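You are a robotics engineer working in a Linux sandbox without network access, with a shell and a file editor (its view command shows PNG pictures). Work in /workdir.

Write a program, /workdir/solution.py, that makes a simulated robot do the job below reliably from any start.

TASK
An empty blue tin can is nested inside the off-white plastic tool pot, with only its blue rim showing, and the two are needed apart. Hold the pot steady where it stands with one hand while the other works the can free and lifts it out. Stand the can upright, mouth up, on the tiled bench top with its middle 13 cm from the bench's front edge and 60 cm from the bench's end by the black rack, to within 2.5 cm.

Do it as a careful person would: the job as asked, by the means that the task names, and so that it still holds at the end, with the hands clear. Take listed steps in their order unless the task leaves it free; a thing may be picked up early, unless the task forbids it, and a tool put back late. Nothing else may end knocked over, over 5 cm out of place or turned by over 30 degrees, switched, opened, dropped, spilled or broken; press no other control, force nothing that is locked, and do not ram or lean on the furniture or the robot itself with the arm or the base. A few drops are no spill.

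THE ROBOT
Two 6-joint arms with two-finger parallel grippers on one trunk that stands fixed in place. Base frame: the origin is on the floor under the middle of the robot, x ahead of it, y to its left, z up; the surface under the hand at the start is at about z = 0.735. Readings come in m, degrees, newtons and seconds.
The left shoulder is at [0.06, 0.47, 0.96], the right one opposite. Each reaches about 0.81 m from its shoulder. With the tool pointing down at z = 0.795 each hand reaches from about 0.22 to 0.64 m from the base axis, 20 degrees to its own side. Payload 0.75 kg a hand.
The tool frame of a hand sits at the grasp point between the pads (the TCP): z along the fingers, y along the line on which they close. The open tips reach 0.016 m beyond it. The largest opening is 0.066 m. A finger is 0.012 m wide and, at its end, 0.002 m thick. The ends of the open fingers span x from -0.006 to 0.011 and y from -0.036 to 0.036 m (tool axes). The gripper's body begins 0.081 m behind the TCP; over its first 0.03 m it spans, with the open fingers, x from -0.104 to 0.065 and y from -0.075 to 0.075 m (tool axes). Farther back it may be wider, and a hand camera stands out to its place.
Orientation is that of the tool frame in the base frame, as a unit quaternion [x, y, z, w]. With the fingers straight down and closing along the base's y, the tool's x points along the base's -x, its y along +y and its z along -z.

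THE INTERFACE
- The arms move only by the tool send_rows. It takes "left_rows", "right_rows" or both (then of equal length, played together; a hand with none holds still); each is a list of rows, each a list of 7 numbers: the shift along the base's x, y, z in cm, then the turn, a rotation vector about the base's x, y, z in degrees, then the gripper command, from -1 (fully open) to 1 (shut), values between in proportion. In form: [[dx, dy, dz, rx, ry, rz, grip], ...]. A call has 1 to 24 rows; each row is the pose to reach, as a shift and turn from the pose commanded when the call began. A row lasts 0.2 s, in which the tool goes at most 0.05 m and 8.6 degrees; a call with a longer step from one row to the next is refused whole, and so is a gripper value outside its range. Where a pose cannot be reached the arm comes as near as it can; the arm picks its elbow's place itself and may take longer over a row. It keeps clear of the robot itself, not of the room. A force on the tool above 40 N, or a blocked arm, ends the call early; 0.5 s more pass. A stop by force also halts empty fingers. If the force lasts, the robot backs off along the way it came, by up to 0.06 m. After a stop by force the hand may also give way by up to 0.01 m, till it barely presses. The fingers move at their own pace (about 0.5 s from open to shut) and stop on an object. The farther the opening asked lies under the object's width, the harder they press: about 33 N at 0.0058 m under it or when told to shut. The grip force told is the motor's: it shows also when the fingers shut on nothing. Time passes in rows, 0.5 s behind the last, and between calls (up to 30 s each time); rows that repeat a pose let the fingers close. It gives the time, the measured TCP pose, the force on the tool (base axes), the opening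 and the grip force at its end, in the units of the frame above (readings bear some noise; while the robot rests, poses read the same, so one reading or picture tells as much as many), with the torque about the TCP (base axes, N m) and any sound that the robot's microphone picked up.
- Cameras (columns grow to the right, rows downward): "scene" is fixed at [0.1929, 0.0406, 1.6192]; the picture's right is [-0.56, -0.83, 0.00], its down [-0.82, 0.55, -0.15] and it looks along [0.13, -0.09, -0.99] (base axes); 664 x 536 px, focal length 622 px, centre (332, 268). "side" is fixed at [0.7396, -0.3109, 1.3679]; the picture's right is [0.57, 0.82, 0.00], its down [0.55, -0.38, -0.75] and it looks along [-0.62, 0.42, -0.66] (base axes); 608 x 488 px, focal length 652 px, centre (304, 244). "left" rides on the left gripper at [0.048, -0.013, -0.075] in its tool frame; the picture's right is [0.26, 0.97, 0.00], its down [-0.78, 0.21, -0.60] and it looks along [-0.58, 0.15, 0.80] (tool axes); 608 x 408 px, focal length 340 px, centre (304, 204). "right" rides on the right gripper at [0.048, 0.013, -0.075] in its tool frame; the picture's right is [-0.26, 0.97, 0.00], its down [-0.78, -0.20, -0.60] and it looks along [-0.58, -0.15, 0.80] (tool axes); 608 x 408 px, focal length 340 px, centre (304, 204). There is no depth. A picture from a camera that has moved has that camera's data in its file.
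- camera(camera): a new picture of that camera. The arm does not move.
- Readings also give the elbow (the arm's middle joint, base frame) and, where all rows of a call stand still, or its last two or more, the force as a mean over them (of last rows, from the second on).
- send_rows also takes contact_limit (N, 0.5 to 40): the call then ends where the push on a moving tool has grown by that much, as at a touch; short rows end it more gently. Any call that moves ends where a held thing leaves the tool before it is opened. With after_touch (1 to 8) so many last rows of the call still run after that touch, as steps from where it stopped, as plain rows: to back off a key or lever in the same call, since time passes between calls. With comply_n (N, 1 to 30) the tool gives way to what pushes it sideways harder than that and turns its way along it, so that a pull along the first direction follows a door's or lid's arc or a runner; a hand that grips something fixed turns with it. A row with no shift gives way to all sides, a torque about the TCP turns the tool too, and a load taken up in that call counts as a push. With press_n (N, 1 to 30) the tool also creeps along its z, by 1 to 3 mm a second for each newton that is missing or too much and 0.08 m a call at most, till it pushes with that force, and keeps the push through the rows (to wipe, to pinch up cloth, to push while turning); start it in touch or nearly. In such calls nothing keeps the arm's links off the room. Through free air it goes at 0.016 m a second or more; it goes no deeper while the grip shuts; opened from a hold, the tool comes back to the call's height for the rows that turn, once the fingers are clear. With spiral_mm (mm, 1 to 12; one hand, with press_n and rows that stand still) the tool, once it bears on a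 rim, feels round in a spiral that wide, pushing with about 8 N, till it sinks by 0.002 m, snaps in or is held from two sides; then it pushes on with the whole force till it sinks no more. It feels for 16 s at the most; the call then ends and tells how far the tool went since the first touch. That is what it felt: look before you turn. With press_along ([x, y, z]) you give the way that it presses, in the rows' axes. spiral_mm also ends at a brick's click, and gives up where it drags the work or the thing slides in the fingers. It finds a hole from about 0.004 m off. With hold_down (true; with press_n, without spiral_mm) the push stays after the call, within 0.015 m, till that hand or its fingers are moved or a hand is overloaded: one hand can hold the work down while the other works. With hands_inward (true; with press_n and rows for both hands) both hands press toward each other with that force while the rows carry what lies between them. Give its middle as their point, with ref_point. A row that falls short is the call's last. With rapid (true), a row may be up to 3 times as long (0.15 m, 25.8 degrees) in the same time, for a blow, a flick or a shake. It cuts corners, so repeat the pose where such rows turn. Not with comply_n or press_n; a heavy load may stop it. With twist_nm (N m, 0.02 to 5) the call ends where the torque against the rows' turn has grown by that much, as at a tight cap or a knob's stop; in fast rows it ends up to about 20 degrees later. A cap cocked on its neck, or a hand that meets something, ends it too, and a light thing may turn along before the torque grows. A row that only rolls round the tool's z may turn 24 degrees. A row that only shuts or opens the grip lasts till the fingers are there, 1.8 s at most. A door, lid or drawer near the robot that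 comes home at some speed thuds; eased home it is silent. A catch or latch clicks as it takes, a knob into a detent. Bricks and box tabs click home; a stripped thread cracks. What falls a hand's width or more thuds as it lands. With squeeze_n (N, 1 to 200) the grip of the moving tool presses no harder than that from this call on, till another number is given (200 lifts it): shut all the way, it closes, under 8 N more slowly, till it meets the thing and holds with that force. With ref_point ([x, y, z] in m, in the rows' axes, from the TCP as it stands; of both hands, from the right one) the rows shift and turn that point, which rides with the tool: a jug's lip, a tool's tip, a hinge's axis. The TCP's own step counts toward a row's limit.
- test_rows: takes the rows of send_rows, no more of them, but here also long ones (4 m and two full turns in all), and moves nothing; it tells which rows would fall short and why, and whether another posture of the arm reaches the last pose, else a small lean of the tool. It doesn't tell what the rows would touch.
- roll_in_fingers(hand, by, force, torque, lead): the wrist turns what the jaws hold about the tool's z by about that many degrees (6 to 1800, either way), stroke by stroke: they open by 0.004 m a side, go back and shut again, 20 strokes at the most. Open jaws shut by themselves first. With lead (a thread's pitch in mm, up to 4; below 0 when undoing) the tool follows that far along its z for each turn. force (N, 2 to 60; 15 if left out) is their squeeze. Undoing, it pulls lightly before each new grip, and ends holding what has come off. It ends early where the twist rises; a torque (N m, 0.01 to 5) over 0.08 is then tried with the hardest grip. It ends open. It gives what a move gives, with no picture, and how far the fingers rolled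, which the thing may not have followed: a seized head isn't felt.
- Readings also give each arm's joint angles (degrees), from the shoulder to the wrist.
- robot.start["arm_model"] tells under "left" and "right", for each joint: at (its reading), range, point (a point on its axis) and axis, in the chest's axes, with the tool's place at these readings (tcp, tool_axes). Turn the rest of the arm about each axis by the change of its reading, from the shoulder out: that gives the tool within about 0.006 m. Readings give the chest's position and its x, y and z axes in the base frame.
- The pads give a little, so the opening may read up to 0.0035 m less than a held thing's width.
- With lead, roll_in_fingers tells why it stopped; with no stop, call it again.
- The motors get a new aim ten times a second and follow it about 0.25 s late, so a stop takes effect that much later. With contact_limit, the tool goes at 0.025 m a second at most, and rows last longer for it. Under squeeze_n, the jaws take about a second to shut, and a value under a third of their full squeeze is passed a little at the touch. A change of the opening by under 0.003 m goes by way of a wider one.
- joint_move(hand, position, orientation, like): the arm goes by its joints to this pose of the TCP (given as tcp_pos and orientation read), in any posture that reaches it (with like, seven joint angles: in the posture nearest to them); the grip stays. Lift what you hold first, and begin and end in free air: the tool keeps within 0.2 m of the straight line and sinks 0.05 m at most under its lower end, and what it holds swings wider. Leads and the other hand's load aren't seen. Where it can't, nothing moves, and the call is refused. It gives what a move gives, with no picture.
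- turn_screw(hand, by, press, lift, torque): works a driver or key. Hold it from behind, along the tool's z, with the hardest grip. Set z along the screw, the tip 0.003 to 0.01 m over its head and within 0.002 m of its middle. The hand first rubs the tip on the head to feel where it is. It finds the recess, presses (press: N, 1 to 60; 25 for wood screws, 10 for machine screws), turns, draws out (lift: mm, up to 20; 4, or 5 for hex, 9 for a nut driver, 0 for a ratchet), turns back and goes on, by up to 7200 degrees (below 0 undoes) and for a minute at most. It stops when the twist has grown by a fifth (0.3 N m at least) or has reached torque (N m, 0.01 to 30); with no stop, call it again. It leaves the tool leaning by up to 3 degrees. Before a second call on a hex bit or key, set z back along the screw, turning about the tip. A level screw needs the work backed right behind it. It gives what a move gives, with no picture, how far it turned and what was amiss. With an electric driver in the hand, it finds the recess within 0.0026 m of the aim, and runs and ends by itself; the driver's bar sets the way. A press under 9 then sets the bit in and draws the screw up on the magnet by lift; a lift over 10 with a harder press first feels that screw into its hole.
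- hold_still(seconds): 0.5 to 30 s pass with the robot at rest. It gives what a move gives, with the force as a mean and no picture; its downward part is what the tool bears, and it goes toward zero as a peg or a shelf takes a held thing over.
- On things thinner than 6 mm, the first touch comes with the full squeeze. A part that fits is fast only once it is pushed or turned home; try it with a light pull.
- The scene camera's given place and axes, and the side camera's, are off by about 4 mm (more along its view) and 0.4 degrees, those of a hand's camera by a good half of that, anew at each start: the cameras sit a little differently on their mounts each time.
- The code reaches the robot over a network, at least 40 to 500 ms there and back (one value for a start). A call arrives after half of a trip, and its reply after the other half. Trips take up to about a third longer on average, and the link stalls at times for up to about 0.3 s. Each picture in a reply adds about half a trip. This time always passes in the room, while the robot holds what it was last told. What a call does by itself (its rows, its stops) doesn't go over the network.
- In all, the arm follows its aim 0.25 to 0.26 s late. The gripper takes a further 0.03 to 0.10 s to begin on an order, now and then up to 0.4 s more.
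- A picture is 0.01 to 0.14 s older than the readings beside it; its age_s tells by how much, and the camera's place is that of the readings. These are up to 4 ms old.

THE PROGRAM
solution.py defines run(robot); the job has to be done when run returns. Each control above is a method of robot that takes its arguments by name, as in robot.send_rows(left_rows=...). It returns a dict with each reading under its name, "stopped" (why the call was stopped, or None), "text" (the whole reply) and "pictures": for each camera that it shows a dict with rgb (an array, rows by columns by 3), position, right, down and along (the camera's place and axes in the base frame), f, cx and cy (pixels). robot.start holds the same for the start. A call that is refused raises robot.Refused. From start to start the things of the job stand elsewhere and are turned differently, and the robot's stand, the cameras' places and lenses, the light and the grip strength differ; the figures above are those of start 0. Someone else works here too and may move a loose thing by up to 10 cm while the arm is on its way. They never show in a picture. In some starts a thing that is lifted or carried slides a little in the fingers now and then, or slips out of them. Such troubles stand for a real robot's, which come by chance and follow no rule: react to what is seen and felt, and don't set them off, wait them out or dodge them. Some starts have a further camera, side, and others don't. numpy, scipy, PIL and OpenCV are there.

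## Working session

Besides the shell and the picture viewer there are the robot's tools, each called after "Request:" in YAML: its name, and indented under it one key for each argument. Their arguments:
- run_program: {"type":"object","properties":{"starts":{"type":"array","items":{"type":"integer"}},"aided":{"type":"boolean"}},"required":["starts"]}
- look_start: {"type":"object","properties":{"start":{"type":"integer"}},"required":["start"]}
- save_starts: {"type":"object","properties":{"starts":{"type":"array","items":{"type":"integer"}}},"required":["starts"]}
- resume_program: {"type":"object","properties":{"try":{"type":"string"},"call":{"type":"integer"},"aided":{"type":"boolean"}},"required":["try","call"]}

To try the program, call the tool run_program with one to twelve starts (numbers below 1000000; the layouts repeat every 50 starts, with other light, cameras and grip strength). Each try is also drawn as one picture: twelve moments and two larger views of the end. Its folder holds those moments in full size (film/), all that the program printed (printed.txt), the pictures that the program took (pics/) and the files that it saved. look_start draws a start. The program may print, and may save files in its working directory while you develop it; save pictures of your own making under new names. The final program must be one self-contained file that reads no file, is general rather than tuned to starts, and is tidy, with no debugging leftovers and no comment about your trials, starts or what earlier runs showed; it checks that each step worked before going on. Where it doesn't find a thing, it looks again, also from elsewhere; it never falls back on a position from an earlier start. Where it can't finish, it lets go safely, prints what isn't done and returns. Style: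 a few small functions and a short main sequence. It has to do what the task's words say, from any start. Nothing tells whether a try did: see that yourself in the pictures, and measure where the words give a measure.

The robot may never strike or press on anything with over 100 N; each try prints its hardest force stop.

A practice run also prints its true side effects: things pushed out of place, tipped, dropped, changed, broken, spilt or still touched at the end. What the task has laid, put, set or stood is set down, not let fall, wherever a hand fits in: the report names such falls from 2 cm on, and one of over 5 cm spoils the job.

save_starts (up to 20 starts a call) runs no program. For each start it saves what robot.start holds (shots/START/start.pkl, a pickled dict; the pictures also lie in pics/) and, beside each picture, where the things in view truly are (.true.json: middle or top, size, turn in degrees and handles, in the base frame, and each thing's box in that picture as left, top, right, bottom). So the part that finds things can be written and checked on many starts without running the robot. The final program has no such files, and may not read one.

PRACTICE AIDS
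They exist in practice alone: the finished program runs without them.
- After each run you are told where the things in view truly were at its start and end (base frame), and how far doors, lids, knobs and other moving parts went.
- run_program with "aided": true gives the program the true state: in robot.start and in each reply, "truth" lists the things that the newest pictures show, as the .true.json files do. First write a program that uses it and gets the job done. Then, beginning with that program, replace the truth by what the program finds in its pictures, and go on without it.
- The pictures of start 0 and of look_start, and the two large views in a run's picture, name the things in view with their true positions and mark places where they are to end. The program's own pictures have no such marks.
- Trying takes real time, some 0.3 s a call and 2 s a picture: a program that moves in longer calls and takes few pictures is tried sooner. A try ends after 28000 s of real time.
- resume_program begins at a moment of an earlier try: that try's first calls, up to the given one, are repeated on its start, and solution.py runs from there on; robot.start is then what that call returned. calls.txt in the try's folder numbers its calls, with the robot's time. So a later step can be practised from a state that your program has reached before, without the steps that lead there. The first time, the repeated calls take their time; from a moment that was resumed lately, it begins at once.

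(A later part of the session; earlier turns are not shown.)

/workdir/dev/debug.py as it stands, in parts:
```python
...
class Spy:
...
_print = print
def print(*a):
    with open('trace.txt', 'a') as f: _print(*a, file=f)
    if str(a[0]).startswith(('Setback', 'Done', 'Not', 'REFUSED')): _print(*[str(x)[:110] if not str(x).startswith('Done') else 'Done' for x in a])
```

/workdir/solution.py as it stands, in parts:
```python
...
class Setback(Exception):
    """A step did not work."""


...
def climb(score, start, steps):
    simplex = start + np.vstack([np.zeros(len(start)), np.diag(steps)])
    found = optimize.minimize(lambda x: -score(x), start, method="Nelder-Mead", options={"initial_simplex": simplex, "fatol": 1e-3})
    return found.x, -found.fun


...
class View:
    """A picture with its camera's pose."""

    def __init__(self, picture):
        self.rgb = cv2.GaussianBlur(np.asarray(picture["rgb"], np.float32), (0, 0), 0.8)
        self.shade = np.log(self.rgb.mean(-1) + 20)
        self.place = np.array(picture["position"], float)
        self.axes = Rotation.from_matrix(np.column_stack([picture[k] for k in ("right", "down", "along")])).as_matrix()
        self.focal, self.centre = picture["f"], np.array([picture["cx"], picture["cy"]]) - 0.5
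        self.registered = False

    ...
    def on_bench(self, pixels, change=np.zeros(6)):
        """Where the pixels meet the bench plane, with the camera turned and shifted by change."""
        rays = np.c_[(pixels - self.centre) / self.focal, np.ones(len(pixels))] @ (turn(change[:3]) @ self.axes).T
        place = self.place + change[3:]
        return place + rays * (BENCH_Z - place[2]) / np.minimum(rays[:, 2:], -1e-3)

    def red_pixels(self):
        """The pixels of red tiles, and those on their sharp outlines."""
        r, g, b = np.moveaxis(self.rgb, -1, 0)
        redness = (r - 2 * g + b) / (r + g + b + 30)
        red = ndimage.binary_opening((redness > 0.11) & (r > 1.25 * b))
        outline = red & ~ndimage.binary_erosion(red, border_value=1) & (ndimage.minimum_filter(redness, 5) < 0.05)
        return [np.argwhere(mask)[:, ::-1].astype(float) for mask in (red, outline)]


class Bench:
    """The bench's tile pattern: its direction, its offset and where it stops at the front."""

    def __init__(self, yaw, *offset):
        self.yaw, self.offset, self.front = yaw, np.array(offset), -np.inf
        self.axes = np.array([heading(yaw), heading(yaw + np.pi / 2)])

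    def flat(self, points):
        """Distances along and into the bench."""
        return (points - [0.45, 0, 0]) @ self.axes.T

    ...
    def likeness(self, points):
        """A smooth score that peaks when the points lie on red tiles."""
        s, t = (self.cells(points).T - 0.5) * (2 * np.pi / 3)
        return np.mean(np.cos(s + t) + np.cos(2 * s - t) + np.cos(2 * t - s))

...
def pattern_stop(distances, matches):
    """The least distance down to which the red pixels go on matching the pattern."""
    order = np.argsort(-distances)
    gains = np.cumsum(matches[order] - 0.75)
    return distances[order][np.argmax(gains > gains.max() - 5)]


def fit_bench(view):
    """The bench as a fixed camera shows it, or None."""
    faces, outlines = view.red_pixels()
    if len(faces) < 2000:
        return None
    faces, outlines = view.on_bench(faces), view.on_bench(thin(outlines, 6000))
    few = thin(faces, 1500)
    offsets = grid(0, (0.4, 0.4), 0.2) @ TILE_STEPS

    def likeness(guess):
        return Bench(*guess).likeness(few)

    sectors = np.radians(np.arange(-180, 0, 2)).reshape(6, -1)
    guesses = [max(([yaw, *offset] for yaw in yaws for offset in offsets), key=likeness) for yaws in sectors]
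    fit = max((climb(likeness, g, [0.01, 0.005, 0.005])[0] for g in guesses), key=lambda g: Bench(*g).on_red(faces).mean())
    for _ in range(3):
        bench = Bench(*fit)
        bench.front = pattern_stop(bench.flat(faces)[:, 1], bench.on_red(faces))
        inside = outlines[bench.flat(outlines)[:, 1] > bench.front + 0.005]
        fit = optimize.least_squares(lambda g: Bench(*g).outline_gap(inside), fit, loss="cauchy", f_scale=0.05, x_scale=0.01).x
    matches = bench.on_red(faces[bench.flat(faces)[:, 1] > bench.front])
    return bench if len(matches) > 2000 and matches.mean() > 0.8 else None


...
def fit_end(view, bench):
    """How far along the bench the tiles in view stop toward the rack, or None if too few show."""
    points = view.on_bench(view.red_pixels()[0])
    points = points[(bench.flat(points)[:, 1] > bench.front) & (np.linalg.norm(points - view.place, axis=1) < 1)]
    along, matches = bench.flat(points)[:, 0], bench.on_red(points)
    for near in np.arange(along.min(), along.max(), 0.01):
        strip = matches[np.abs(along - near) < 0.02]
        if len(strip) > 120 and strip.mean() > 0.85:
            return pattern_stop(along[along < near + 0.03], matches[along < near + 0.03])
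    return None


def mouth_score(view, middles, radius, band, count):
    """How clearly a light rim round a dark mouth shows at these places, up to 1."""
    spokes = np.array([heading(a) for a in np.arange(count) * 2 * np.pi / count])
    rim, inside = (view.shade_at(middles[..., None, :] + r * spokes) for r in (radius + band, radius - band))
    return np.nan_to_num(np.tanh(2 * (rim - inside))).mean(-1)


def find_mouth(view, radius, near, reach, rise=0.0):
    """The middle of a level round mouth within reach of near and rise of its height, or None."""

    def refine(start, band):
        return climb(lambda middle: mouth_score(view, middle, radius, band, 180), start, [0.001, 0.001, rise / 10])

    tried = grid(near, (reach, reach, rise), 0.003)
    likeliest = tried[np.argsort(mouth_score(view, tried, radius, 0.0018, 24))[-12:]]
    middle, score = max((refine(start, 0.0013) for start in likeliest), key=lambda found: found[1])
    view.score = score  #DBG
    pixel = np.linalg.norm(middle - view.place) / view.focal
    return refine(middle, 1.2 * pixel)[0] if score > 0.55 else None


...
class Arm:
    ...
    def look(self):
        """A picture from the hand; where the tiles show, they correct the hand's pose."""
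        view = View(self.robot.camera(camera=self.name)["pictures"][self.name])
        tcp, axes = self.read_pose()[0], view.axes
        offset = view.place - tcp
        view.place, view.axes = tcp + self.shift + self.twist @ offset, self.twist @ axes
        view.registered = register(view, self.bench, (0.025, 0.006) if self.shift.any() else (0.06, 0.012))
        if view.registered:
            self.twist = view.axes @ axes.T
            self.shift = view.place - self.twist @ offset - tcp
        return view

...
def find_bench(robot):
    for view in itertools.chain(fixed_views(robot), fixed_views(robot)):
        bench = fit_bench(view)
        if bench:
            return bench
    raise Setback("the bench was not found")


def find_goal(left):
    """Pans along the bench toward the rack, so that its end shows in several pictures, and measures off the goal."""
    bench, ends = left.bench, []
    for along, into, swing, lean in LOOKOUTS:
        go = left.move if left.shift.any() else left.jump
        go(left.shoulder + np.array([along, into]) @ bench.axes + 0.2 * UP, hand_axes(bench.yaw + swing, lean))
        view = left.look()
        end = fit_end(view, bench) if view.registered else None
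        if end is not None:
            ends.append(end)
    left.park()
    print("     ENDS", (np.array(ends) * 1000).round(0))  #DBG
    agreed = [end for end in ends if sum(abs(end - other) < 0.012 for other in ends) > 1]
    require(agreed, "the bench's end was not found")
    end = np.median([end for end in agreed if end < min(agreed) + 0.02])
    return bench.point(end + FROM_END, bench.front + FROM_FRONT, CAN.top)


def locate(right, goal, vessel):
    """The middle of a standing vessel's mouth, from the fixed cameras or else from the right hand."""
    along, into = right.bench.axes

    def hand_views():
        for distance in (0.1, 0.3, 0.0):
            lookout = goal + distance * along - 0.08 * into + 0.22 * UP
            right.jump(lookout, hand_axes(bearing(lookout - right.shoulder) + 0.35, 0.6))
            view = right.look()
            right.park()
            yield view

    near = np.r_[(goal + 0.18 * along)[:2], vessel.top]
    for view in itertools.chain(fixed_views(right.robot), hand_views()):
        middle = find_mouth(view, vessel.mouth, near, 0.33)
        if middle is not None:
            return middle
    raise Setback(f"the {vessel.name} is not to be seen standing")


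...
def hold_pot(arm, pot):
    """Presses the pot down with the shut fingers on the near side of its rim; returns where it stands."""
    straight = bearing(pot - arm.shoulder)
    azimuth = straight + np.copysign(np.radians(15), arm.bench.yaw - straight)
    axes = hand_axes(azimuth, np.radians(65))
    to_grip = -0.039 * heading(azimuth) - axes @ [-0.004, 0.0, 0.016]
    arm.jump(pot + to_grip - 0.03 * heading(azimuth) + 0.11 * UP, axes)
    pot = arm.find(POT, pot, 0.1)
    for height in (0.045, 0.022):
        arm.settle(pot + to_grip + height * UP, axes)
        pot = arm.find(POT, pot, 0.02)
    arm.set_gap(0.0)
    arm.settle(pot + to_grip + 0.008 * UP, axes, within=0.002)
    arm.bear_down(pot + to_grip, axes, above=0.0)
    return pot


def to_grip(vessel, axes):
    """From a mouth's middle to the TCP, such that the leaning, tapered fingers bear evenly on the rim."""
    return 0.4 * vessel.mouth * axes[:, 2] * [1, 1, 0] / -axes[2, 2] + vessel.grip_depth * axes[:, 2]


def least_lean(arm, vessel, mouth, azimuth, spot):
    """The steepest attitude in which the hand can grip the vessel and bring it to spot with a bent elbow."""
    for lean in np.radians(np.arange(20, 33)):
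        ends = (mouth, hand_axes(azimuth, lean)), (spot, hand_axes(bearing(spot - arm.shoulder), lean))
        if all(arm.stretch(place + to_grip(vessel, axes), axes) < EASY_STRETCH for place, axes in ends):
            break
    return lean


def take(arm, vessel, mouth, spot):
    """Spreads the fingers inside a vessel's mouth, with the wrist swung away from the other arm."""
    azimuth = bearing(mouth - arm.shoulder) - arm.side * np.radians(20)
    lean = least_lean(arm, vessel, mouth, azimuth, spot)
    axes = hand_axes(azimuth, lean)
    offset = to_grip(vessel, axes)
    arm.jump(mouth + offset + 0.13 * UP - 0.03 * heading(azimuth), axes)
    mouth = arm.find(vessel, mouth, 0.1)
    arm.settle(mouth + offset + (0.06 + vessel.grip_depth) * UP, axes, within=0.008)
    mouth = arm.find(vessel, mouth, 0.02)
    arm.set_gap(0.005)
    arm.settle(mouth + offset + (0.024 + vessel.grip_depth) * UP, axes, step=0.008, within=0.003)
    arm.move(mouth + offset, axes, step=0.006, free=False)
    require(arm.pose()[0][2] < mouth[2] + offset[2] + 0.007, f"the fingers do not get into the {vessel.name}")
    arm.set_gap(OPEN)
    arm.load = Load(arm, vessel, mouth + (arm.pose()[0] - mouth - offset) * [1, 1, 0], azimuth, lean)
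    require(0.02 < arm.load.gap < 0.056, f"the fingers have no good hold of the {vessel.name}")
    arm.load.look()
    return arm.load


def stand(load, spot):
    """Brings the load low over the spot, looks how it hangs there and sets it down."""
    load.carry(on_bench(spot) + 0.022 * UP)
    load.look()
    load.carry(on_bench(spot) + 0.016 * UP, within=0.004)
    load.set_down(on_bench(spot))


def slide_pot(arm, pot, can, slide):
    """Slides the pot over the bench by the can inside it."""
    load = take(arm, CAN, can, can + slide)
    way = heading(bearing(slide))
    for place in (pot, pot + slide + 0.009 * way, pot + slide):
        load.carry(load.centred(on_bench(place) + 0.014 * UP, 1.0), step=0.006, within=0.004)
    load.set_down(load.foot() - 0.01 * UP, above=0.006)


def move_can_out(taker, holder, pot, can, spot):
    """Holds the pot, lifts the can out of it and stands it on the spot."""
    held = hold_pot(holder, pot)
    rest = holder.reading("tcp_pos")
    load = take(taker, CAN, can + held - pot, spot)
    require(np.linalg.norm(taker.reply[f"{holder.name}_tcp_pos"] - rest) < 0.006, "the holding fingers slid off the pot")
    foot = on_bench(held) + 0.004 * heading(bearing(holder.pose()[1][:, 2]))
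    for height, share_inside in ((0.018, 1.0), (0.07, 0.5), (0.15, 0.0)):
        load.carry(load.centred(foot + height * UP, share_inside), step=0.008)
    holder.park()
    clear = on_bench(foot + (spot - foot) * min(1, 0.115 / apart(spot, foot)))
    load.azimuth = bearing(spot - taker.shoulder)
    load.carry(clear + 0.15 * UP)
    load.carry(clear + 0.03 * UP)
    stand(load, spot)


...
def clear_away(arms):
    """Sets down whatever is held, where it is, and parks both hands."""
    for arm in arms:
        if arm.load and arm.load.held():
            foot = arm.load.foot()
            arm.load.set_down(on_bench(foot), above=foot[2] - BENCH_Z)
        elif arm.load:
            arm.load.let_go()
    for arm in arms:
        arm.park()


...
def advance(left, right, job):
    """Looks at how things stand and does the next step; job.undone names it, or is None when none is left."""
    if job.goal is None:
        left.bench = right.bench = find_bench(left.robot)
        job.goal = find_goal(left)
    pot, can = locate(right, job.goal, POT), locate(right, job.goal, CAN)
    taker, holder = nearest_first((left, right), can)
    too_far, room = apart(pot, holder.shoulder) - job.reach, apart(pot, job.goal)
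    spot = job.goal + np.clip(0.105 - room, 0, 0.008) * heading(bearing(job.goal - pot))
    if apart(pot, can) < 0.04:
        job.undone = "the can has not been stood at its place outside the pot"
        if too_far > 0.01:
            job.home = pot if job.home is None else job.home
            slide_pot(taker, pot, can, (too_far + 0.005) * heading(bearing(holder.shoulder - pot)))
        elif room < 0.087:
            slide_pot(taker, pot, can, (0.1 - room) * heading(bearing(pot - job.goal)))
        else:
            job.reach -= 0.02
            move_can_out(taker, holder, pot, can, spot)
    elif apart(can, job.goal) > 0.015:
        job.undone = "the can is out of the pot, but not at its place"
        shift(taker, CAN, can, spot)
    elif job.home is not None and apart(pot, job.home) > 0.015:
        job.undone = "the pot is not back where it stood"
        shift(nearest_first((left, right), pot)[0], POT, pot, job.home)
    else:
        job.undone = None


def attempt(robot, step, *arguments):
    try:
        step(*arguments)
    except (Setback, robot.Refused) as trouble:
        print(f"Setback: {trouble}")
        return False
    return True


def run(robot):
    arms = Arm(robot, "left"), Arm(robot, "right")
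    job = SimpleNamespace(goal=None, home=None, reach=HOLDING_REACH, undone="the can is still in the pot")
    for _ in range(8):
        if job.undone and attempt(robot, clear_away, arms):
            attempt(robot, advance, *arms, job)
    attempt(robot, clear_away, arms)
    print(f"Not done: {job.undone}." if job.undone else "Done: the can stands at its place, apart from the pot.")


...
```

```bash
cd /workdir && mkdir -p dev/v021 && cp dev/p1.py dev/p2.py dev/p3.py dev/debug.py dev/v021/ && cat > dev/p1.py <<'EOF'
"""Lifts the blue can out of the off-white pot and stands it at its place on the tiled bench.

The tile pattern is the common frame: it gives the bench's edges and corrects the pose of each hand's camera.
One hand presses the pot down by its rim; the other spreads its fingers inside the can and lifts it out.
Lengths are in metres and angles in radians.
"""
import itertools
from collections import namedtuple
from types import SimpleNamespace

import cv2
import numpy as np
from scipy import ndimage, optimize
from scipy.spatial.transform import Rotation

UP = np.array([0.0, 0.0, 1.0])
BENCH_Z = 0.735
FROM_FRONT, FROM_END = 0.13, 0.60  # the can's place, from the bench's edges
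ORIGIN = np.array([0.45, 0.0, 0.0])  # of the bench's coordinates; any point ahead of the robot serves
TILE_STEPS = np.array([[0.08, 0.0], [0.04, 0.072]])  # the shifts under which the pattern repeats
TILE_CELLS = np.array([[1 / 0.04, 0.0], [1 / 0.08, 1 / 0.048]])  # from bench coordinates to tile counts

OPEN = 0.066
HOLDING_REACH = 0.815  # from a shoulder to the farthest pot that its hand can hold
EASY_STRETCH = 0.562  # from a shoulder to its wrist, with the elbow still well bent
HANGING_SLANT = 0.06  # of a vessel on the leaning fingers
# Per joint, how far its aim must lead to make up for gravity and for friction; each arm refines this as it moves.
SAG_AND_PLAY = np.radians([[0, -1.55, -0.37, 0, 0.1, 0], [0.15, 1.2, 0.48, 0.1, 0.22, 0.05]]).T
# The left hand's poses for finding the bench's end: along and into the bench from the shoulder, swing and lean.
LOOKOUTS = ((0.46, -0.03, -0.45, 0.4), (0.42, 0.05, -0.35, 0.25), (0.38, 0.11, -0.25, 0.17),
            (0.32, 0.14, -0.25, 0.17), (0.26, 0.14, -0.35, 0.17), (0.3, 0.05, -0.55, 0.17))

Vessel = namedtuple("Vessel", "name radius top grip_depth")
POT = Vessel("pot", 0.0435, BENCH_Z + 0.125, 0.022)
CAN = Vessel("can", 0.031, BENCH_Z + 0.11, 0.003)


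class Setback(Exception):
    """A step did not work."""


def require(condition, trouble):
    if not condition:
        raise Setback(trouble)


def heading(angle):
    return np.array([np.cos(angle), np.sin(angle), 0.0])


def bearing(vector):
    return np.arctan2(vector[1], vector[0])


def apart(a, b):
    return np.linalg.norm((a - b)[:2])


def turn(vector):
    return Rotation.from_rotvec(vector).as_matrix()


def rotvec(matrix):
    return Rotation.from_matrix(matrix).as_rotvec()


def grid(middle, reach, step):
    sides = [np.arange(-round(r / step), round(r / step) + 1) * step for r in reach]
    return middle + np.stack(np.meshgrid(*sides), -1).reshape(-1, len(reach))


def climb(score, start, steps):
    options = {"initial_simplex": start + np.vstack([np.zeros(len(start)), np.diag(steps)]), "fatol": 1e-3}
    found = optimize.minimize(lambda x: -score(x), start, method="Nelder-Mead", options=options)
    return found.x, -found.fun


def thin(items, count):
    return items[np.random.default_rng(0).permutation(len(items))[:count]]


# Seeing


class View:
    """A picture with its camera's pose."""

    def __init__(self, picture):
        self.rgb = cv2.GaussianBlur(np.asarray(picture["rgb"], np.float32), (0, 0), 0.8)
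        self.shade = np.log(self.rgb.mean(-1) + 20)
        self.place = np.array(picture["position"], float)
        self.axes = turn(rotvec(np.column_stack([picture[axis] for axis in ("right", "down", "along")])))
        self.focal, self.centre = picture["f"], np.array([picture["cx"], picture["cy"]]) - 0.5
        self.registered = False

    def shade_at(self, points):
        local = (points - self.place) @ self.axes
        pixels = self.centre + self.focal * local[..., :2] / np.maximum(local[..., 2:], 1e-3)
        return ndimage.map_coordinates(self.shade, np.moveaxis(pixels[..., ::-1], -1, 0), order=1, cval=np.nan)

    def on_bench(self, pixels, change=np.zeros(6)):
        """Where the pixels meet the bench plane, with the camera turned and shifted by change."""
        rays = np.c_[(pixels - self.centre) / self.focal, np.ones(len(pixels))] @ (turn(change[:3]) @ self.axes).T
        place = self.place + change[3:]
        return place + rays * (BENCH_Z - place[2]) / np.minimum(rays[:, 2:], -1e-3)

    def is_near(self, points):
        return np.linalg.norm(points - self.place, axis=1) < 1

    def red_pixels(self):
        """The pixels of red tiles, and those on their sharp outlines."""
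        r, g, b = np.moveaxis(self.rgb, -1, 0)
        redness = (r - 2 * g + b) / (r + g + b + 30)
        red = ndimage.binary_opening((redness > 0.11) & (r > 1.25 * b))
        outline = red & ~ndimage.binary_erosion(red, border_value=1) & (ndimage.minimum_filter(redness, 5) < 0.05)
        return [np.argwhere(mask)[:, ::-1].astype(float) for mask in (red, outline)]


class Bench:
    """The bench's tile pattern: its direction, its offset and where it stops at the front."""

    def __init__(self, yaw, *offset):
        self.yaw, self.offset, self.front = yaw, np.array(offset), -np.inf
        self.axes = np.array([heading(yaw), heading(yaw + np.pi / 2)])

    def flat(self, points):
        """Distances along and into the bench."""
        return (points - ORIGIN) @ self.axes.T

    def point(self, along, into, height):
        return ORIGIN + np.array([along, into]) @ self.axes + height * UP

    def behind_front(self, points, margin=0.0):
        return self.flat(points)[:, 1] > self.front + margin

    def cells(self, points):
        return (self.flat(points) - self.offset) @ TILE_CELLS.T

    def on_red(self, points):
        return np.floor(self.cells(points)).sum(-1) % 3 == 0

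    def likeness(self, points):
        """A smooth score that peaks when the points lie on red tiles."""
        s, t = (self.cells(points).T - 0.5) * (2 * np.pi / 3)
        return np.mean(np.cos(s + t) + np.cos(2 * s - t) + np.cos(2 * t - s))

    def outline_gap(self, points):
        """How far, in tiles, each point lies outside the nearest red tile."""
        cells = self.cells(points)[:, None]
        corners = np.floor(cells) + grid(0, (1, 1), 1)
        return np.where(corners.sum(-1) % 3 == 0, np.abs(cells - corners - 0.5).max(-1) - 0.5, 9).min(1)


def pattern_stop(distances, matches):
    """The least distance down to which the red pixels go on matching the pattern."""
    order = np.argsort(-distances)
    gains = np.cumsum(matches[order] - 0.75)
    return distances[order][np.argmax(gains > gains.max() - 5)]


def rough_bench(faces):
    """The direction and offset of the pattern that best explains these red points."""
    few, offsets = thin(faces, 1500), grid(0, (0.4, 0.4), 0.2) @ TILE_STEPS

    def likeness(guess):
        return Bench(*guess).likeness(few)

    sectors = np.radians(np.arange(-180, 0, 2)).reshape(6, -1)
    guesses = [max(([yaw, *offset] for yaw in yaws for offset in offsets), key=likeness) for yaws in sectors]
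    fits = [climb(likeness, guess, [0.01, 0.005, 0.005])[0] for guess in guesses]
    return max(fits, key=lambda fit: Bench(*fit).on_red(faces).mean())


def fit_bench(view):
    """The bench as a fixed camera shows it, or None."""
    faces, outlines = view.red_pixels()
    if len(faces) < 2000:
        return None
    faces, outlines = view.on_bench(faces), view.on_bench(thin(outlines, 6000))
    fit = rough_bench(faces)
    for _ in range(3):
        bench = Bench(*fit)
        bench.front = pattern_stop(bench.flat(faces)[:, 1], bench.on_red(faces))
        inside = outlines[bench.behind_front(outlines, 0.005)]
        fit = optimize.least_squares(lambda guess: Bench(*guess).outline_gap(inside), fit,
                                     loss="cauchy", f_scale=0.05, x_scale=0.01).x
    matches = bench.on_red(faces[bench.behind_front(faces)])
    return bench if len(matches) > 2000 and matches.mean() > 0.8 else None


def register(view, bench, doubt):
    """Corrects a hand camera's pose, uncertain by doubt (turn, shift), by the tiles; tells whether they matched."""
    faces, outlines = view.red_pixels()
    scale = np.repeat(doubt, 3)

    def usable(pixels, change):
        points = view.on_bench(pixels, change * scale)
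        return pixels[bench.behind_front(points, 0.01) & view.is_near(points)]

    def coarse(change):
        return 0.015 * change @ change - bench.likeness(view.on_bench(few, change * scale))

    def fine(change):
        gaps = bench.outline_gap(view.on_bench(edges, change * scale))
        return 0.005 * change @ change + np.log1p((gaps / 0.04) ** 2).mean()

    few = thin(usable(faces, np.zeros(6)), 800)
    if len(few) < 800:
        return False
    guesses = sorted(grid(0, (2.4, 2.4, 2.4, 0, 0, 0), 0.6), key=coarse)[:20]
    change = min((optimize.minimize(coarse, guess) for guess in guesses), key=lambda found: found.fun).x
    repeats = grid(0, (2, 2), 1) @ TILE_STEPS @ bench.axes / doubt[1]
    for _ in range(2):
        change[3:] = min(change[3:] + repeats, key=np.linalg.norm)
        edges = thin(usable(outlines, change), 2000)
        change = optimize.minimize(fine, change, tol=1e-3).x
    matches = bench.on_red(view.on_bench(usable(faces, change), change * scale))
    view.quality = matches.mean(), len(matches), change  #DBG
    if len(matches) < 800 or matches.mean() < 0.8 or np.abs(change).max() > 4:
        return False
    view.place, view.axes = view.place + (change * scale)[3:], turn((change * scale)[:3]) @ view.axes
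    return True


def fit_end(view, bench):
    """How far along the bench the tiles in view stop toward the rack, or None if too few show."""
    points = view.on_bench(view.red_pixels()[0])
    points = points[bench.behind_front(points) & view.is_near(points)]
    along, matches = bench.flat(points)[:, 0], bench.on_red(points)
    for near in np.arange(along.min(), along.max(), 0.01):
        strip = matches[np.abs(along - near) < 0.02]
        if len(strip) > 120 and strip.mean() > 0.85:
            return pattern_stop(along[along < near + 0.03], matches[along < near + 0.03])
    return None


def mouth_score(view, middles, radius, band, count):
    """How clearly a light rim round a dark mouth shows at these places, up to 1."""
    spokes = np.array([heading(a) for a in np.arange(count) * 2 * np.pi / count])
    rim, inside = (view.shade_at(middles[..., None, :] + r * spokes) for r in (radius + band, radius - band))
    return np.nan_to_num(np.tanh(2 * (rim - inside))).mean(-1)


def find_mouth(view, radius, near, reach, rise=0.0):
    """The middle of a level round mouth within reach of near and rise of its height, or None."""

    def refine(start, band):
        return climb(lambda middle: mouth_score(view, middle, radius, band, 180), start, [0.001, 0.001, rise / 10])

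    tried = grid(near, (reach, reach, rise), 0.003)
    likeliest = tried[np.argsort(mouth_score(view, tried, radius, 0.0018, 24))[-12:]]
    middle, score = max((refine(start, 0.0013) for start in likeliest), key=lambda found: found[1])
    view.score = score  #DBG
    pixel = np.linalg.norm(middle - view.place) / view.focal
    return refine(middle, 1.2 * pixel)[0] if score > 0.55 else None
EOF
cat > dev/p2.py <<'EOF'


# Moving


def hand_axes(azimuth, lean):
    """Tool axes that lean from straight down toward azimuth, with the camera on the upper side."""
    z = np.sin(lean) * heading(azimuth) - np.cos(lean) * UP
    y = heading(azimuth - np.pi / 2)
    return np.column_stack([np.cross(y, z), y, z])


class Chain:
    """The kinematics of one arm's six working joints."""

    def __init__(self, model, chest):
        self.real = np.ptp(model["range"], axis=1) > 0
        self.rest, self.limits = np.radians(model["at"])[self.real], np.radians(model["range"])[self.real].T
        self.limits += np.radians([[5, 5, 28, 5, 5, 5], [-5, -3, -5, -5, -5, -5]])
        self.pivots, self.hinges = (model["point"] + chest)[self.real], np.array(model["axis"])[self.real]
        self.rest_place, self.rest_axes = model["tcp"] + chest, turn(rotvec(np.transpose(model["tool_axes"])))
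        self.shoulder, self.hand_length = self.pivots[1], np.linalg.norm(self.rest_place - self.pivots[4])

    def forward(self, joints):
        spin, slide = np.eye(3), np.zeros(3)
        for pivot, step in zip(self.pivots, turn(self.hinges * (joints - self.rest)[:, None])):
            spin, slide = spin @ step, slide + spin @ (pivot - step @ pivot)
        return spin @ self.rest_place + slide, spin @ self.rest_axes

    def miss(self, joints, place, axes):
        at, facing = self.forward(joints)
        return np.r_[at - place, 0.04 * rotvec(facing @ axes.T)]

    def solve(self, place, axes, seed, bounded=True):
        """The joints nearest to a pose; beyond reach the place comes before the orientation."""
        bounds = self.limits if bounded else (-np.inf, np.inf)
        return optimize.least_squares(self.miss, np.clip(seed, *bounds), bounds=bounds, args=(place, axes),
                                      gtol=1e-9, max_nfev=40).x

    def posture(self, place, axes):
        """The joints for a pose with the wrist least rolled."""
        waist = self.hinges[0, 2] * bearing(place - self.shoulder)
        seeds = ([waist, 0.5, 1.4, first, 0.6, last] for first in (-1.8, 0, 1.8) for last in (-1.8, 1.8))
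        found = [self.solve(place, axes, seed) for seed in seeds]
        return min(found, key=lambda q: np.linalg.norm(self.miss(q, place, axes)) + 1e-4 * np.abs(q[3:]).max())


class Arm(Chain):
    """One arm. It learns how far each joint's aim must lead, and where its camera shows it to be."""

    def __init__(self, robot, name):
        super().__init__(robot.start["arm_model"][name], np.array(robot.start["chest position"]))
        self.robot, self.name, self.reply = robot, name, robot.start
        self.side = 1 if name == "left" else -1
        self.aim, self.grip = self.joints(), -1.0
        self.sag_and_play, self.doubt = SAG_AND_PLAY.copy(), np.tile(np.eye(2), (6, 1, 1))
        self.shift, self.twist = np.zeros(3), np.eye(3)  # from the pose that is read to the true one
        self.bench = self.load = None

    def reading(self, key):
        return np.array(self.reply[f"{self.name}_{key}"])

    def read_pose(self):
        return self.reading("tcp_pos"), Rotation.from_quat(self.reading("orientation")).as_matrix()

    def pose(self):
        place, axes = self.read_pose()
        return place + self.shift, self.twist @ axes

    def joints(self):
        return self.solve(*self.read_pose(), np.radians(self.reading("joint angles"))[self.real], bounded=False)

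    def stretch(self, place, axes):
        """The distance from the shoulder to the wrist that a pose needs."""
        return np.linalg.norm(place - self.shift - self.hand_length * self.twist.T @ axes[:, 2] - self.shoulder)

    def stopped(self):
        """Whether the last call was cut short. Only at long reach may mere joint friction read as a great force."""
        if self.reply["stopped"]:
            print("STOP", self.reply["stopped"][:90], self.reading("joint angles"), self.reading("finger_gap"))  #DBG
            self.aim = self.joints() + self.sag_and_play[:, 0]
            self.doubt += np.diag([1.0, 0.0])
            require(self.stretch(*self.pose()) > 0.54, f"the {self.name} arm was stopped: {self.reply['stopped']}")
        return bool(self.reply["stopped"])

    def tries(self):
        yield from range(6)
        raise Setback(f"the {self.name} arm is stopped again and again")

    def jump(self, place, axes):
        """Goes through free air by the joints; where the robot plans no way, by even steps of all joints."""
        aim = self.posture(place, axes) + SAG_AND_PLAY[:, 0]
        place, axes = self.forward(aim)
        like = np.zeros(len(self.real))
        like[self.real] = np.degrees(aim)
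        self.shift, self.twist = np.zeros(3), np.eye(3)
        self.doubt += np.diag([1.0, 0.25])
        for _ in self.tries():
            try:
                self.reply = self.robot.joint_move(hand=self.name, position=place.tolist(), like=like.tolist(),
                                                   orientation=Rotation.from_matrix(axes).as_quat().tolist())
            except self.robot.Refused:
                print("REFUSED jump")  #DBG
                if self.send(np.linspace(self.aim, aim, 48)):
                    return
            else:
                self.aim = aim
                if not self.stopped():
                    return

    def send(self, aims):
        """Plays joint aims as rows; tells whether they all ran."""
        for first in range(0, len(aims), 24):
            start, facing = self.forward(self.aim)
            rows = [np.r_[100 * (place - start), np.degrees(rotvec(axes @ facing.T)), self.grip].tolist()
                    for place, axes in map(self.forward, aims[first:first + 24])]
            self.reply = self.robot.send_rows(**{f"{self.name}_rows": rows})
            self.aim = aims[first + len(rows) - 1]
            if self.stopped():
                return False
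        return True

    def set_gap(self, gap):
        self.grip = 1 - 2 * gap / OPEN
        for _ in self.tries():
            if self.send([self.aim]):
                return

    def plan(self, place, axes, step):
        """The aims for a straight line, and the way each joint last turns; a joint turning back takes up its play."""
        held = joints = self.joints()
        start, facing = self.forward(joints)
        shift, swing = place - self.pose()[0], rotvec(self.twist.T @ axes @ facing.T)
        count = int(max(np.linalg.norm(shift) / step, np.linalg.norm(swing) / 0.05)) + 1
        aims, way, lead = [self.aim], np.zeros(6), self.aim - joints
        for share in np.arange(1, count + 1) / count:
            joints = self.solve(start + share * shift, turn(share * swing) @ facing, joints)
            moving = np.abs(joints - held) > [0.001, 0.001, 0.001, 0.006, 0.004, 0.01]
            way = np.where(moving, np.sign(joints - held), way)
            lead = np.where(moving, self.sag_and_play[:, 0] + way * self.sag_and_play[:, 1], lead)
            slack = np.abs(held + lead - aims[-1]).max()
            if slack > 0.015:
                aims.extend(np.linspace(aims[-1], held + lead, int(slack / 0.04) + 2)[1:])
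            held = np.where(moving, joints, held)
            aims.append(held + lead)
        return aims[1:] + aims[-1:] * 2, way

    def move(self, place, axes, step=0.015, free=True):
        distance = np.linalg.norm(place - self.pose()[0])
        for _ in self.tries():
            aims, way = self.plan(place, axes, step)
            if self.send(aims):
                return self.learn(way * free, distance)

    def learn(self, way, distance):
        """A Kalman step on the sag and play of each joint that turned freely."""
        leads = self.aim - self.joints()
        self.doubt += np.diag([4.0, 1.0]) * (distance + 0.005)
        for joint in np.flatnonzero(way):
            weights, doubt = np.array([1, way[joint]]), self.doubt[joint]
            gain = doubt @ weights / (weights @ doubt @ weights + 0.005)
            self.sag_and_play[joint] += gain * (leads[joint] - weights @ self.sag_and_play[joint])
            doubt -= np.outer(gain, weights @ doubt)
        least, most = SAG_AND_PLAY * [1, 0.3] - [0.02, 0], SAG_AND_PLAY * [1, 2] + [0.02, 0.003]
        self.sag_and_play = np.clip(self.sag_and_play, least, most)

    def settle(self, place, axes, step=0.015, within=0.005):
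        """Moves and corrects until the hand is at its place; an error in height counts half."""
        for _ in range(4):
            self.move(place, axes, step)
            error = np.linalg.norm((self.pose()[0] - place) * [1, 1, 0.5])
            if error < within:
                return
        require(error < within + 0.005, f"the {self.name} hand cannot get to its place")

    def bear_down(self, place, axes, above):
        """Lowers the hand from above place by small steps, until what lies under it holds it back."""
        height = np.inf
        for aim in place + np.outer(np.arange(above, -0.025, -0.004), UP):
            self.move(aim, axes, step=0.003, free=False)
            before, height = height, self.pose()[0][2]
            if height > aim[2] + 0.0065 and height > before - 0.002:
                return
        raise Setback(f"the {self.name} hand met nothing")

    def look(self):
        """A picture from the hand; where the tiles show, they correct the hand's pose."""
        view = View(self.robot.camera(camera=self.name)["pictures"][self.name])
        tcp, axes = self.read_pose()[0], view.axes
        offset = view.place - tcp
        view.place, view.axes = tcp + self.shift + self.twist @ offset, self.twist @ axes
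        view.registered = register(view, self.bench, (0.025, 0.006) if self.shift.any() else (0.06, 0.012))
        if view.registered:
            self.twist = view.axes @ axes.T
            self.shift = view.place - self.twist @ offset - tcp
        return view

    def find(self, vessel, near, reach):
        """Where the hand's camera shows a vessel's mouth; if it has been moved, the step must be planned anew."""
        view = self.look()
        middle = find_mouth(view, vessel.radius, near, reach, rise=0.012)
        require(middle is not None, f"the {self.name} hand does not see the {vessel.name}")
        require(apart(middle, near) < 0.025 or not view.registered, f"the {vessel.name} has been moved")
        return middle

    def park(self):
        """Draws the empty hand up from its work, opens it and takes it out of the cameras' way."""
        place, axes = self.pose()
        home = self.shoulder + [0.28, 0.0, 0.13]
        if place[2] < POT.top + 0.08:
            self.move(place + 0.012 * UP, axes, step=0.006)
            self.move(place + 0.06 * (UP - axes[:, 2]), axes)
        if self.grip > -1:
            self.set_gap(OPEN)
        if np.linalg.norm(place - home) > 0.03:
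            self.jump(home, hand_axes(-self.side * np.pi / 2, 0.0))


class Load:
    """A vessel that hangs on fingers spread inside its mouth. It is steered by the middle of its foot."""

    def __init__(self, arm, vessel, mouth, azimuth, lean):
        place, axes = arm.pose()
        self.arm, self.vessel, self.azimuth, self.lean = arm, vessel, azimuth, lean
        self.offset, self.gap = axes.T @ (mouth - place), arm.reading("finger_gap")
        self.body = axes.T @ (HANGING_SLANT * heading(azimuth) - UP) * (vessel.top - BENCH_Z)

    def held(self):
        return self.arm.reading("finger_gap") < OPEN - 0.003

    def hang(self):
        """The foot in tool axes; the tapered fingers part further as the vessel slides down them."""
        return self.offset + self.body + [0, 0, self.arm.reading("finger_gap") - self.gap]

    def foot(self):
        place, axes = self.arm.pose()
        return place + axes @ self.hang()

    def look(self):
        """Corrects by a picture where the hand is and how the vessel hangs on it."""
        view = self.arm.look()
        axes = self.arm.pose()[1]
        expected = self.foot() - axes @ self.body
        mouth = find_mouth(view, self.vessel.radius, expected, 0.012, rise=0.009)
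        print("     held", None if mouth is None else ((mouth - expected) * 1000).round(1))  #DBG
        if mouth is not None:
            self.offset += axes.T @ ((mouth - expected) * [1, 1, 0])

    def hand_pose(self, foot):
        """The hand's pose for this place of the foot; it leans more where the elbow would get too straight."""
        for lean in self.lean + np.radians(np.arange(0, 20, 0.25)):
            axes = hand_axes(self.azimuth, lean)
            if self.arm.stretch(foot - axes @ self.hang(), axes) < EASY_STRETCH:
                break
        return foot - axes @ self.hang(), axes

    def centred(self, foot, share):
        """The place for the foot that keeps this lowest share of the slanting vessel centred over foot."""
        return foot + self.hand_pose(foot)[1] @ self.body * [share / 2, share / 2, 0]

    def carry(self, foot, step=0.012, within=0.008):
        self.arm.settle(*self.hand_pose(foot), step, within)
        require(self.held(), f"the {self.vessel.name} slipped off the fingers")

    def set_down(self, foot, above=0.012):
        self.arm.bear_down(*self.hand_pose(foot), above)
        self.let_go()

    def let_go(self):
        self.arm.set_gap(0.01)
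        self.arm.load = None
        self.arm.park()
EOF
cat > dev/p3.py <<'EOF'


# The steps of the job


def fixed_views(robot):
    for name in ("scene", "side"):
        if name in robot.start["pictures"]:
            yield View(robot.camera(camera=name)["pictures"][name])


def find_bench(robot):
    for view in itertools.chain(fixed_views(robot), fixed_views(robot)):
        bench = fit_bench(view)
        if bench:
            return bench
    raise Setback("the bench was not found")


def find_goal(left):
    """Pans along the bench toward the rack, so that its end shows in several pictures, and measures off the goal."""
    bench, ends = left.bench, []
    for along, into, swing, lean in LOOKOUTS:
        go = left.move if left.shift.any() else left.jump
        go(left.shoulder + np.array([along, into]) @ bench.axes + 0.2 * UP, hand_axes(bench.yaw + swing, lean))
        view = left.look()
        end = fit_end(view, bench) if view.registered else None
        if end is not None:
            ends.append(end)
    left.park()
    print("     ENDS", (np.array(ends) * 1000).round(0))  #DBG
    agreed = [end for end in ends if sum(abs(end - other) < 0.012 for other in ends) > 1]
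    require(agreed, "the bench's end was not found")
    end = np.median([end for end in agreed if end < min(agreed) + 0.02])
    return bench.point(end + FROM_END, bench.front + FROM_FRONT, CAN.top)


def locate(right, goal, vessel):
    """The middle of a standing vessel's mouth, from the fixed cameras or else from the right hand."""
    along, into = right.bench.axes

    def hand_views():
        for distance in (0.1, 0.3, 0.0):
            lookout = goal + distance * along - 0.08 * into + 0.22 * UP
            right.jump(lookout, hand_axes(bearing(lookout - right.shoulder) + 0.35, 0.6))
            view = right.look()
            right.park()
            yield view

    near = np.r_[(goal + 0.18 * along)[:2], vessel.top]
    for view in itertools.chain(fixed_views(right.robot), hand_views()):
        middle = find_mouth(view, vessel.radius, near, 0.33)
        if middle is not None:
            return middle
    raise Setback(f"the {vessel.name} is not to be seen standing")


def on_bench(place):
    return np.r_[place[:2], BENCH_Z]


def hold_pot(arm, pot):
    """Presses the pot down with the shut fingers on the near side of its rim; returns where it stands."""
    straight = bearing(pot - arm.shoulder)
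    azimuth = straight + np.copysign(np.radians(15), arm.bench.yaw - straight)
    axes = hand_axes(azimuth, np.radians(65))
    offset = -0.039 * heading(azimuth) - axes @ [-0.004, 0.0, 0.016]
    arm.jump(pot + offset - 0.03 * heading(azimuth) + 0.11 * UP, axes)
    pot = arm.find(POT, pot, 0.1)
    for height in (0.045, 0.022):
        arm.settle(pot + offset + height * UP, axes)
        pot = arm.find(POT, pot, 0.02)
    arm.set_gap(0.0)
    arm.settle(pot + offset + 0.008 * UP, axes, within=0.002)
    arm.bear_down(pot + offset, axes, above=0.0)
    return pot


def to_grip(vessel, axes):
    """From a mouth's middle to the TCP, such that the leaning, tapered fingers bear evenly on the rim."""
    return 0.4 * vessel.radius * axes[:, 2] * [1, 1, 0] / -axes[2, 2] + vessel.grip_depth * axes[:, 2]


def least_lean(arm, vessel, mouth, azimuth, spot):
    """The steepest attitude in which the hand can grip the vessel and bring it to spot with a bent elbow."""
    for lean in np.radians(np.arange(20, 33)):
        ends = (mouth, hand_axes(azimuth, lean)), (spot, hand_axes(bearing(spot - arm.shoulder), lean))
        if all(arm.stretch(place + to_grip(vessel, axes), axes) < EASY_STRETCH for place, axes in ends):
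            break
    return lean


def take(arm, vessel, mouth, spot):
    """Spreads the fingers inside a vessel's mouth, with the wrist swung away from the other arm."""
    azimuth = bearing(mouth - arm.shoulder) - arm.side * np.radians(20)
    lean = least_lean(arm, vessel, mouth, azimuth, spot)
    axes = hand_axes(azimuth, lean)
    offset = to_grip(vessel, axes)
    arm.jump(mouth + offset + 0.13 * UP - 0.03 * heading(azimuth), axes)
    mouth = arm.find(vessel, mouth, 0.1)
    arm.settle(mouth + offset + (0.06 + vessel.grip_depth) * UP, axes, within=0.008)
    mouth = arm.find(vessel, mouth, 0.02)
    arm.set_gap(0.005)
    arm.settle(mouth + offset + (0.024 + vessel.grip_depth) * UP, axes, step=0.008, within=0.003)
    arm.move(mouth + offset, axes, step=0.006, free=False)
    require(arm.pose()[0][2] < mouth[2] + offset[2] + 0.007, f"the fingers do not get into the {vessel.name}")
    arm.set_gap(OPEN)
    arm.load = Load(arm, vessel, mouth + (arm.pose()[0] - mouth - offset) * [1, 1, 0], azimuth, lean)
    require(0.02 < arm.load.gap < 0.056, f"the fingers have no good hold of the {vessel.name}")
    arm.load.look()
    return arm.load


def stand(load, spot):
    """Brings the load low over the spot, looks how it hangs there and sets it down."""
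    load.carry(on_bench(spot) + 0.022 * UP)
    load.look()
    load.carry(on_bench(spot) + 0.016 * UP, within=0.004)
    load.set_down(on_bench(spot))


def slide_pot(load, pot, slide):
    """Slides the pot over the bench by the can inside it."""
    for place in (pot, pot + slide + 0.009 * heading(bearing(slide)), pot + slide):
        load.carry(load.centred(on_bench(place) + 0.014 * UP, 1.0), step=0.006, within=0.004)
    load.set_down(load.foot() - 0.01 * UP, above=0.006)


def move_can_out(taker, holder, pot, can, spot):
    """Holds the pot, lifts the can out of it and stands it on the spot."""
    held = hold_pot(holder, pot)
    rest = holder.reading("tcp_pos")
    load = take(taker, CAN, can + held - pot, spot)
    drift = np.linalg.norm(taker.reply[f"{holder.name}_tcp_pos"] - rest)
    require(drift < 0.006, "the holding fingers slid off the pot")
    foot = on_bench(held) + 0.004 * heading(bearing(holder.pose()[1][:, 2]))
    for height, share_inside in ((0.018, 1.0), (0.07, 0.5), (0.15, 0.0)):
        load.carry(load.centred(foot + height * UP, share_inside), step=0.008)
    holder.park()
    clear = on_bench(foot + (spot - foot) * min(1, 0.115 / apart(spot, foot)))
    load.azimuth = bearing(spot - taker.shoulder)
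    load.carry(clear + 0.15 * UP)
    load.carry(clear + 0.03 * UP)
    stand(load, spot)


def shift(arm, vessel, mouth, spot):
    """Lifts a standing vessel just clear of the bench and stands it on the spot."""
    load = take(arm, vessel, mouth, spot)
    load.carry(load.foot() + 0.022 * UP, step=0.006)
    stand(load, spot)


def clear_away(arms):
    """Sets down whatever is held, where it is, and parks both hands."""
    for arm in arms:
        if arm.load and arm.load.held():
            foot = arm.load.foot()
            arm.load.set_down(on_bench(foot), above=foot[2] - BENCH_Z)
        elif arm.load:
            arm.load.let_go()
    for arm in arms:
        arm.park()


def nearest_first(arms, place):
    return sorted(arms, key=lambda arm: apart(place, arm.shoulder))


def separate(taker, holder, pot, can, spot, job):
    """Takes the can out; a pot that is beyond the holding hand's reach, or on the can's place, is slid first."""
    too_far, room = apart(pot, holder.shoulder) - job.reach, apart(pot, job.goal)
    if too_far > 0.01:
        slide = (too_far + 0.005) * heading(bearing(holder.shoulder - pot))
        load = take(taker, CAN, can, can + slide)
        job.home = pot if job.home is None else job.home
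        slide_pot(load, pot, slide)
    elif room < 0.087:
        slide = (0.1 - room) * heading(bearing(pot - job.goal))
        slide_pot(take(taker, CAN, can, can + slide), pot, slide)
    else:
        job.reach -= 0.02  # should this go wrong at long reach, the pot is brought nearer
        move_can_out(taker, holder, pot, can, spot)


def advance(left, right, job):
    """Looks at how things stand and does the next step; job.undone names it, or is None when none is left."""
    if job.goal is None:
        left.bench = right.bench = find_bench(left.robot)
        job.goal = find_goal(left)
    pot, can = locate(right, job.goal, POT), locate(right, job.goal, CAN)
    taker, holder = nearest_first((left, right), can)
    spot = job.goal + np.clip(0.105 - apart(pot, job.goal), 0, 0.008) * heading(bearing(job.goal - pot))
    if apart(pot, can) < 0.04:
        job.undone = "the can has not been stood at its place outside the pot"
        separate(taker, holder, pot, can, spot, job)
    elif apart(can, job.goal) > 0.015:
        job.undone = "the can is out of the pot, but not at its place"
        shift(taker, CAN, can, spot)
    elif job.home is not None and apart(pot, job.home) > 0.015:
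        job.undone = "the pot is not back where it stood"
        shift(nearest_first((left, right), pot)[0], POT, pot, job.home)
    else:
        job.undone = None


def attempt(robot, step, *arguments):
    try:
        step(*arguments)
    except (Setback, robot.Refused) as trouble:
        print(f"Setback: {trouble}")
        return False
    return True


def run(robot):
    arms = Arm(robot, "left"), Arm(robot, "right")
    job = SimpleNamespace(goal=None, home=None, reach=HOLDING_REACH, undone="the can is still in the pot")
    for _ in range(8):
        if job.undone and attempt(robot, clear_away, arms):
            attempt(robot, advance, *arms, job)
    attempt(robot, clear_away, arms)
    print(f"Not done: {job.undone}." if job.undone else "Done: the can stands at its place, apart from the pot.")
EOF
cat > dev/faults.py <<'EOF'


# ---- self-made faults, to exercise the program's other branches
FAULTS = {(0.547, -0.137): ('off', 0.07, 0.05), (0.477, -0.138): ('off', -0.07, 0.05), (0.533, -0.123): ('off', 0.03, -0.09),
          (0.643, -0.233): ('off', 0.0, -0.06),
          (0.433, -0.023): ('near', 0.06), (0.45, -0.04): ('near', 0.075),
          (0.438, -0.099): ('blind',), (0.602, -0.192): ('blind',),
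          (0.526, 0.059): ('refuse',), (0.312, -0.08): ('refuse',),
          (0.484, -0.073): ('misplace', 0.03, -0.02), (0.566, -0.156): ('drop',)}
_run2 = run
def run(robot):
    global locate, find_goal, fixed_views, move_can_out, stand
    pot = [t for t in robot.start['truth'] if t['name'] == 'white tool pot'][0]['centre'][:2]
    key = min(FAULTS, key=lambda k: np.hypot(*(np.array(k) - pot)))
    kind, *v = FAULTS[key] if np.hypot(*(np.array(key) - pot)) < 0.004 else ('none',)
    _print('FAULT', kind, v)
    loc, fg, fv, mv, count = locate, find_goal, fixed_views, move_can_out, [0]
    if kind == 'off':
        def locate(*a):
            count[0] += 1
            return loc(*a) + (np.r_[v, 0] if count[0] <= 2 else 0)
    if kind == 'near':
        def find_goal(left):
            g = fg(left); p = np.r_[pot, g[2]]
            g = p + v[0] * heading(bearing(g - p)); _print('fake goal', g); return g
    if kind == 'blind':
        def find_goal(left):
            global fixed_views
            fixed_views = lambda robot: iter(())
            return fg(left)
    if kind == 'refuse':
        def no(self, **k): raise robot.Refused('fake')
        Spy.joint_move = no
    if kind == 'misplace':
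        def move_can_out(t, h, p, c, spot): return mv(t, h, p, c, spot + np.r_[v, 0])
    if kind == 'drop':
        carry = Load.carry
        def bad(self, foot, *a, **k):
            carry(self, foot, *a, **k); count[0] += 1
            if count[0] in (2, 6): raise Setback('fake')
        Load.carry = bad
    _run2(robot)
EOF
cat dev/p1.py dev/p2.py dev/p3.py dev/debug.py dev/faults.py > solution.py && python3 -m py_compile solution.py && awk 'length>120{print FILENAME": "FNR": "length}' dev/p1.py dev/p2.py dev/p3.py
```

```text
(no output)
```

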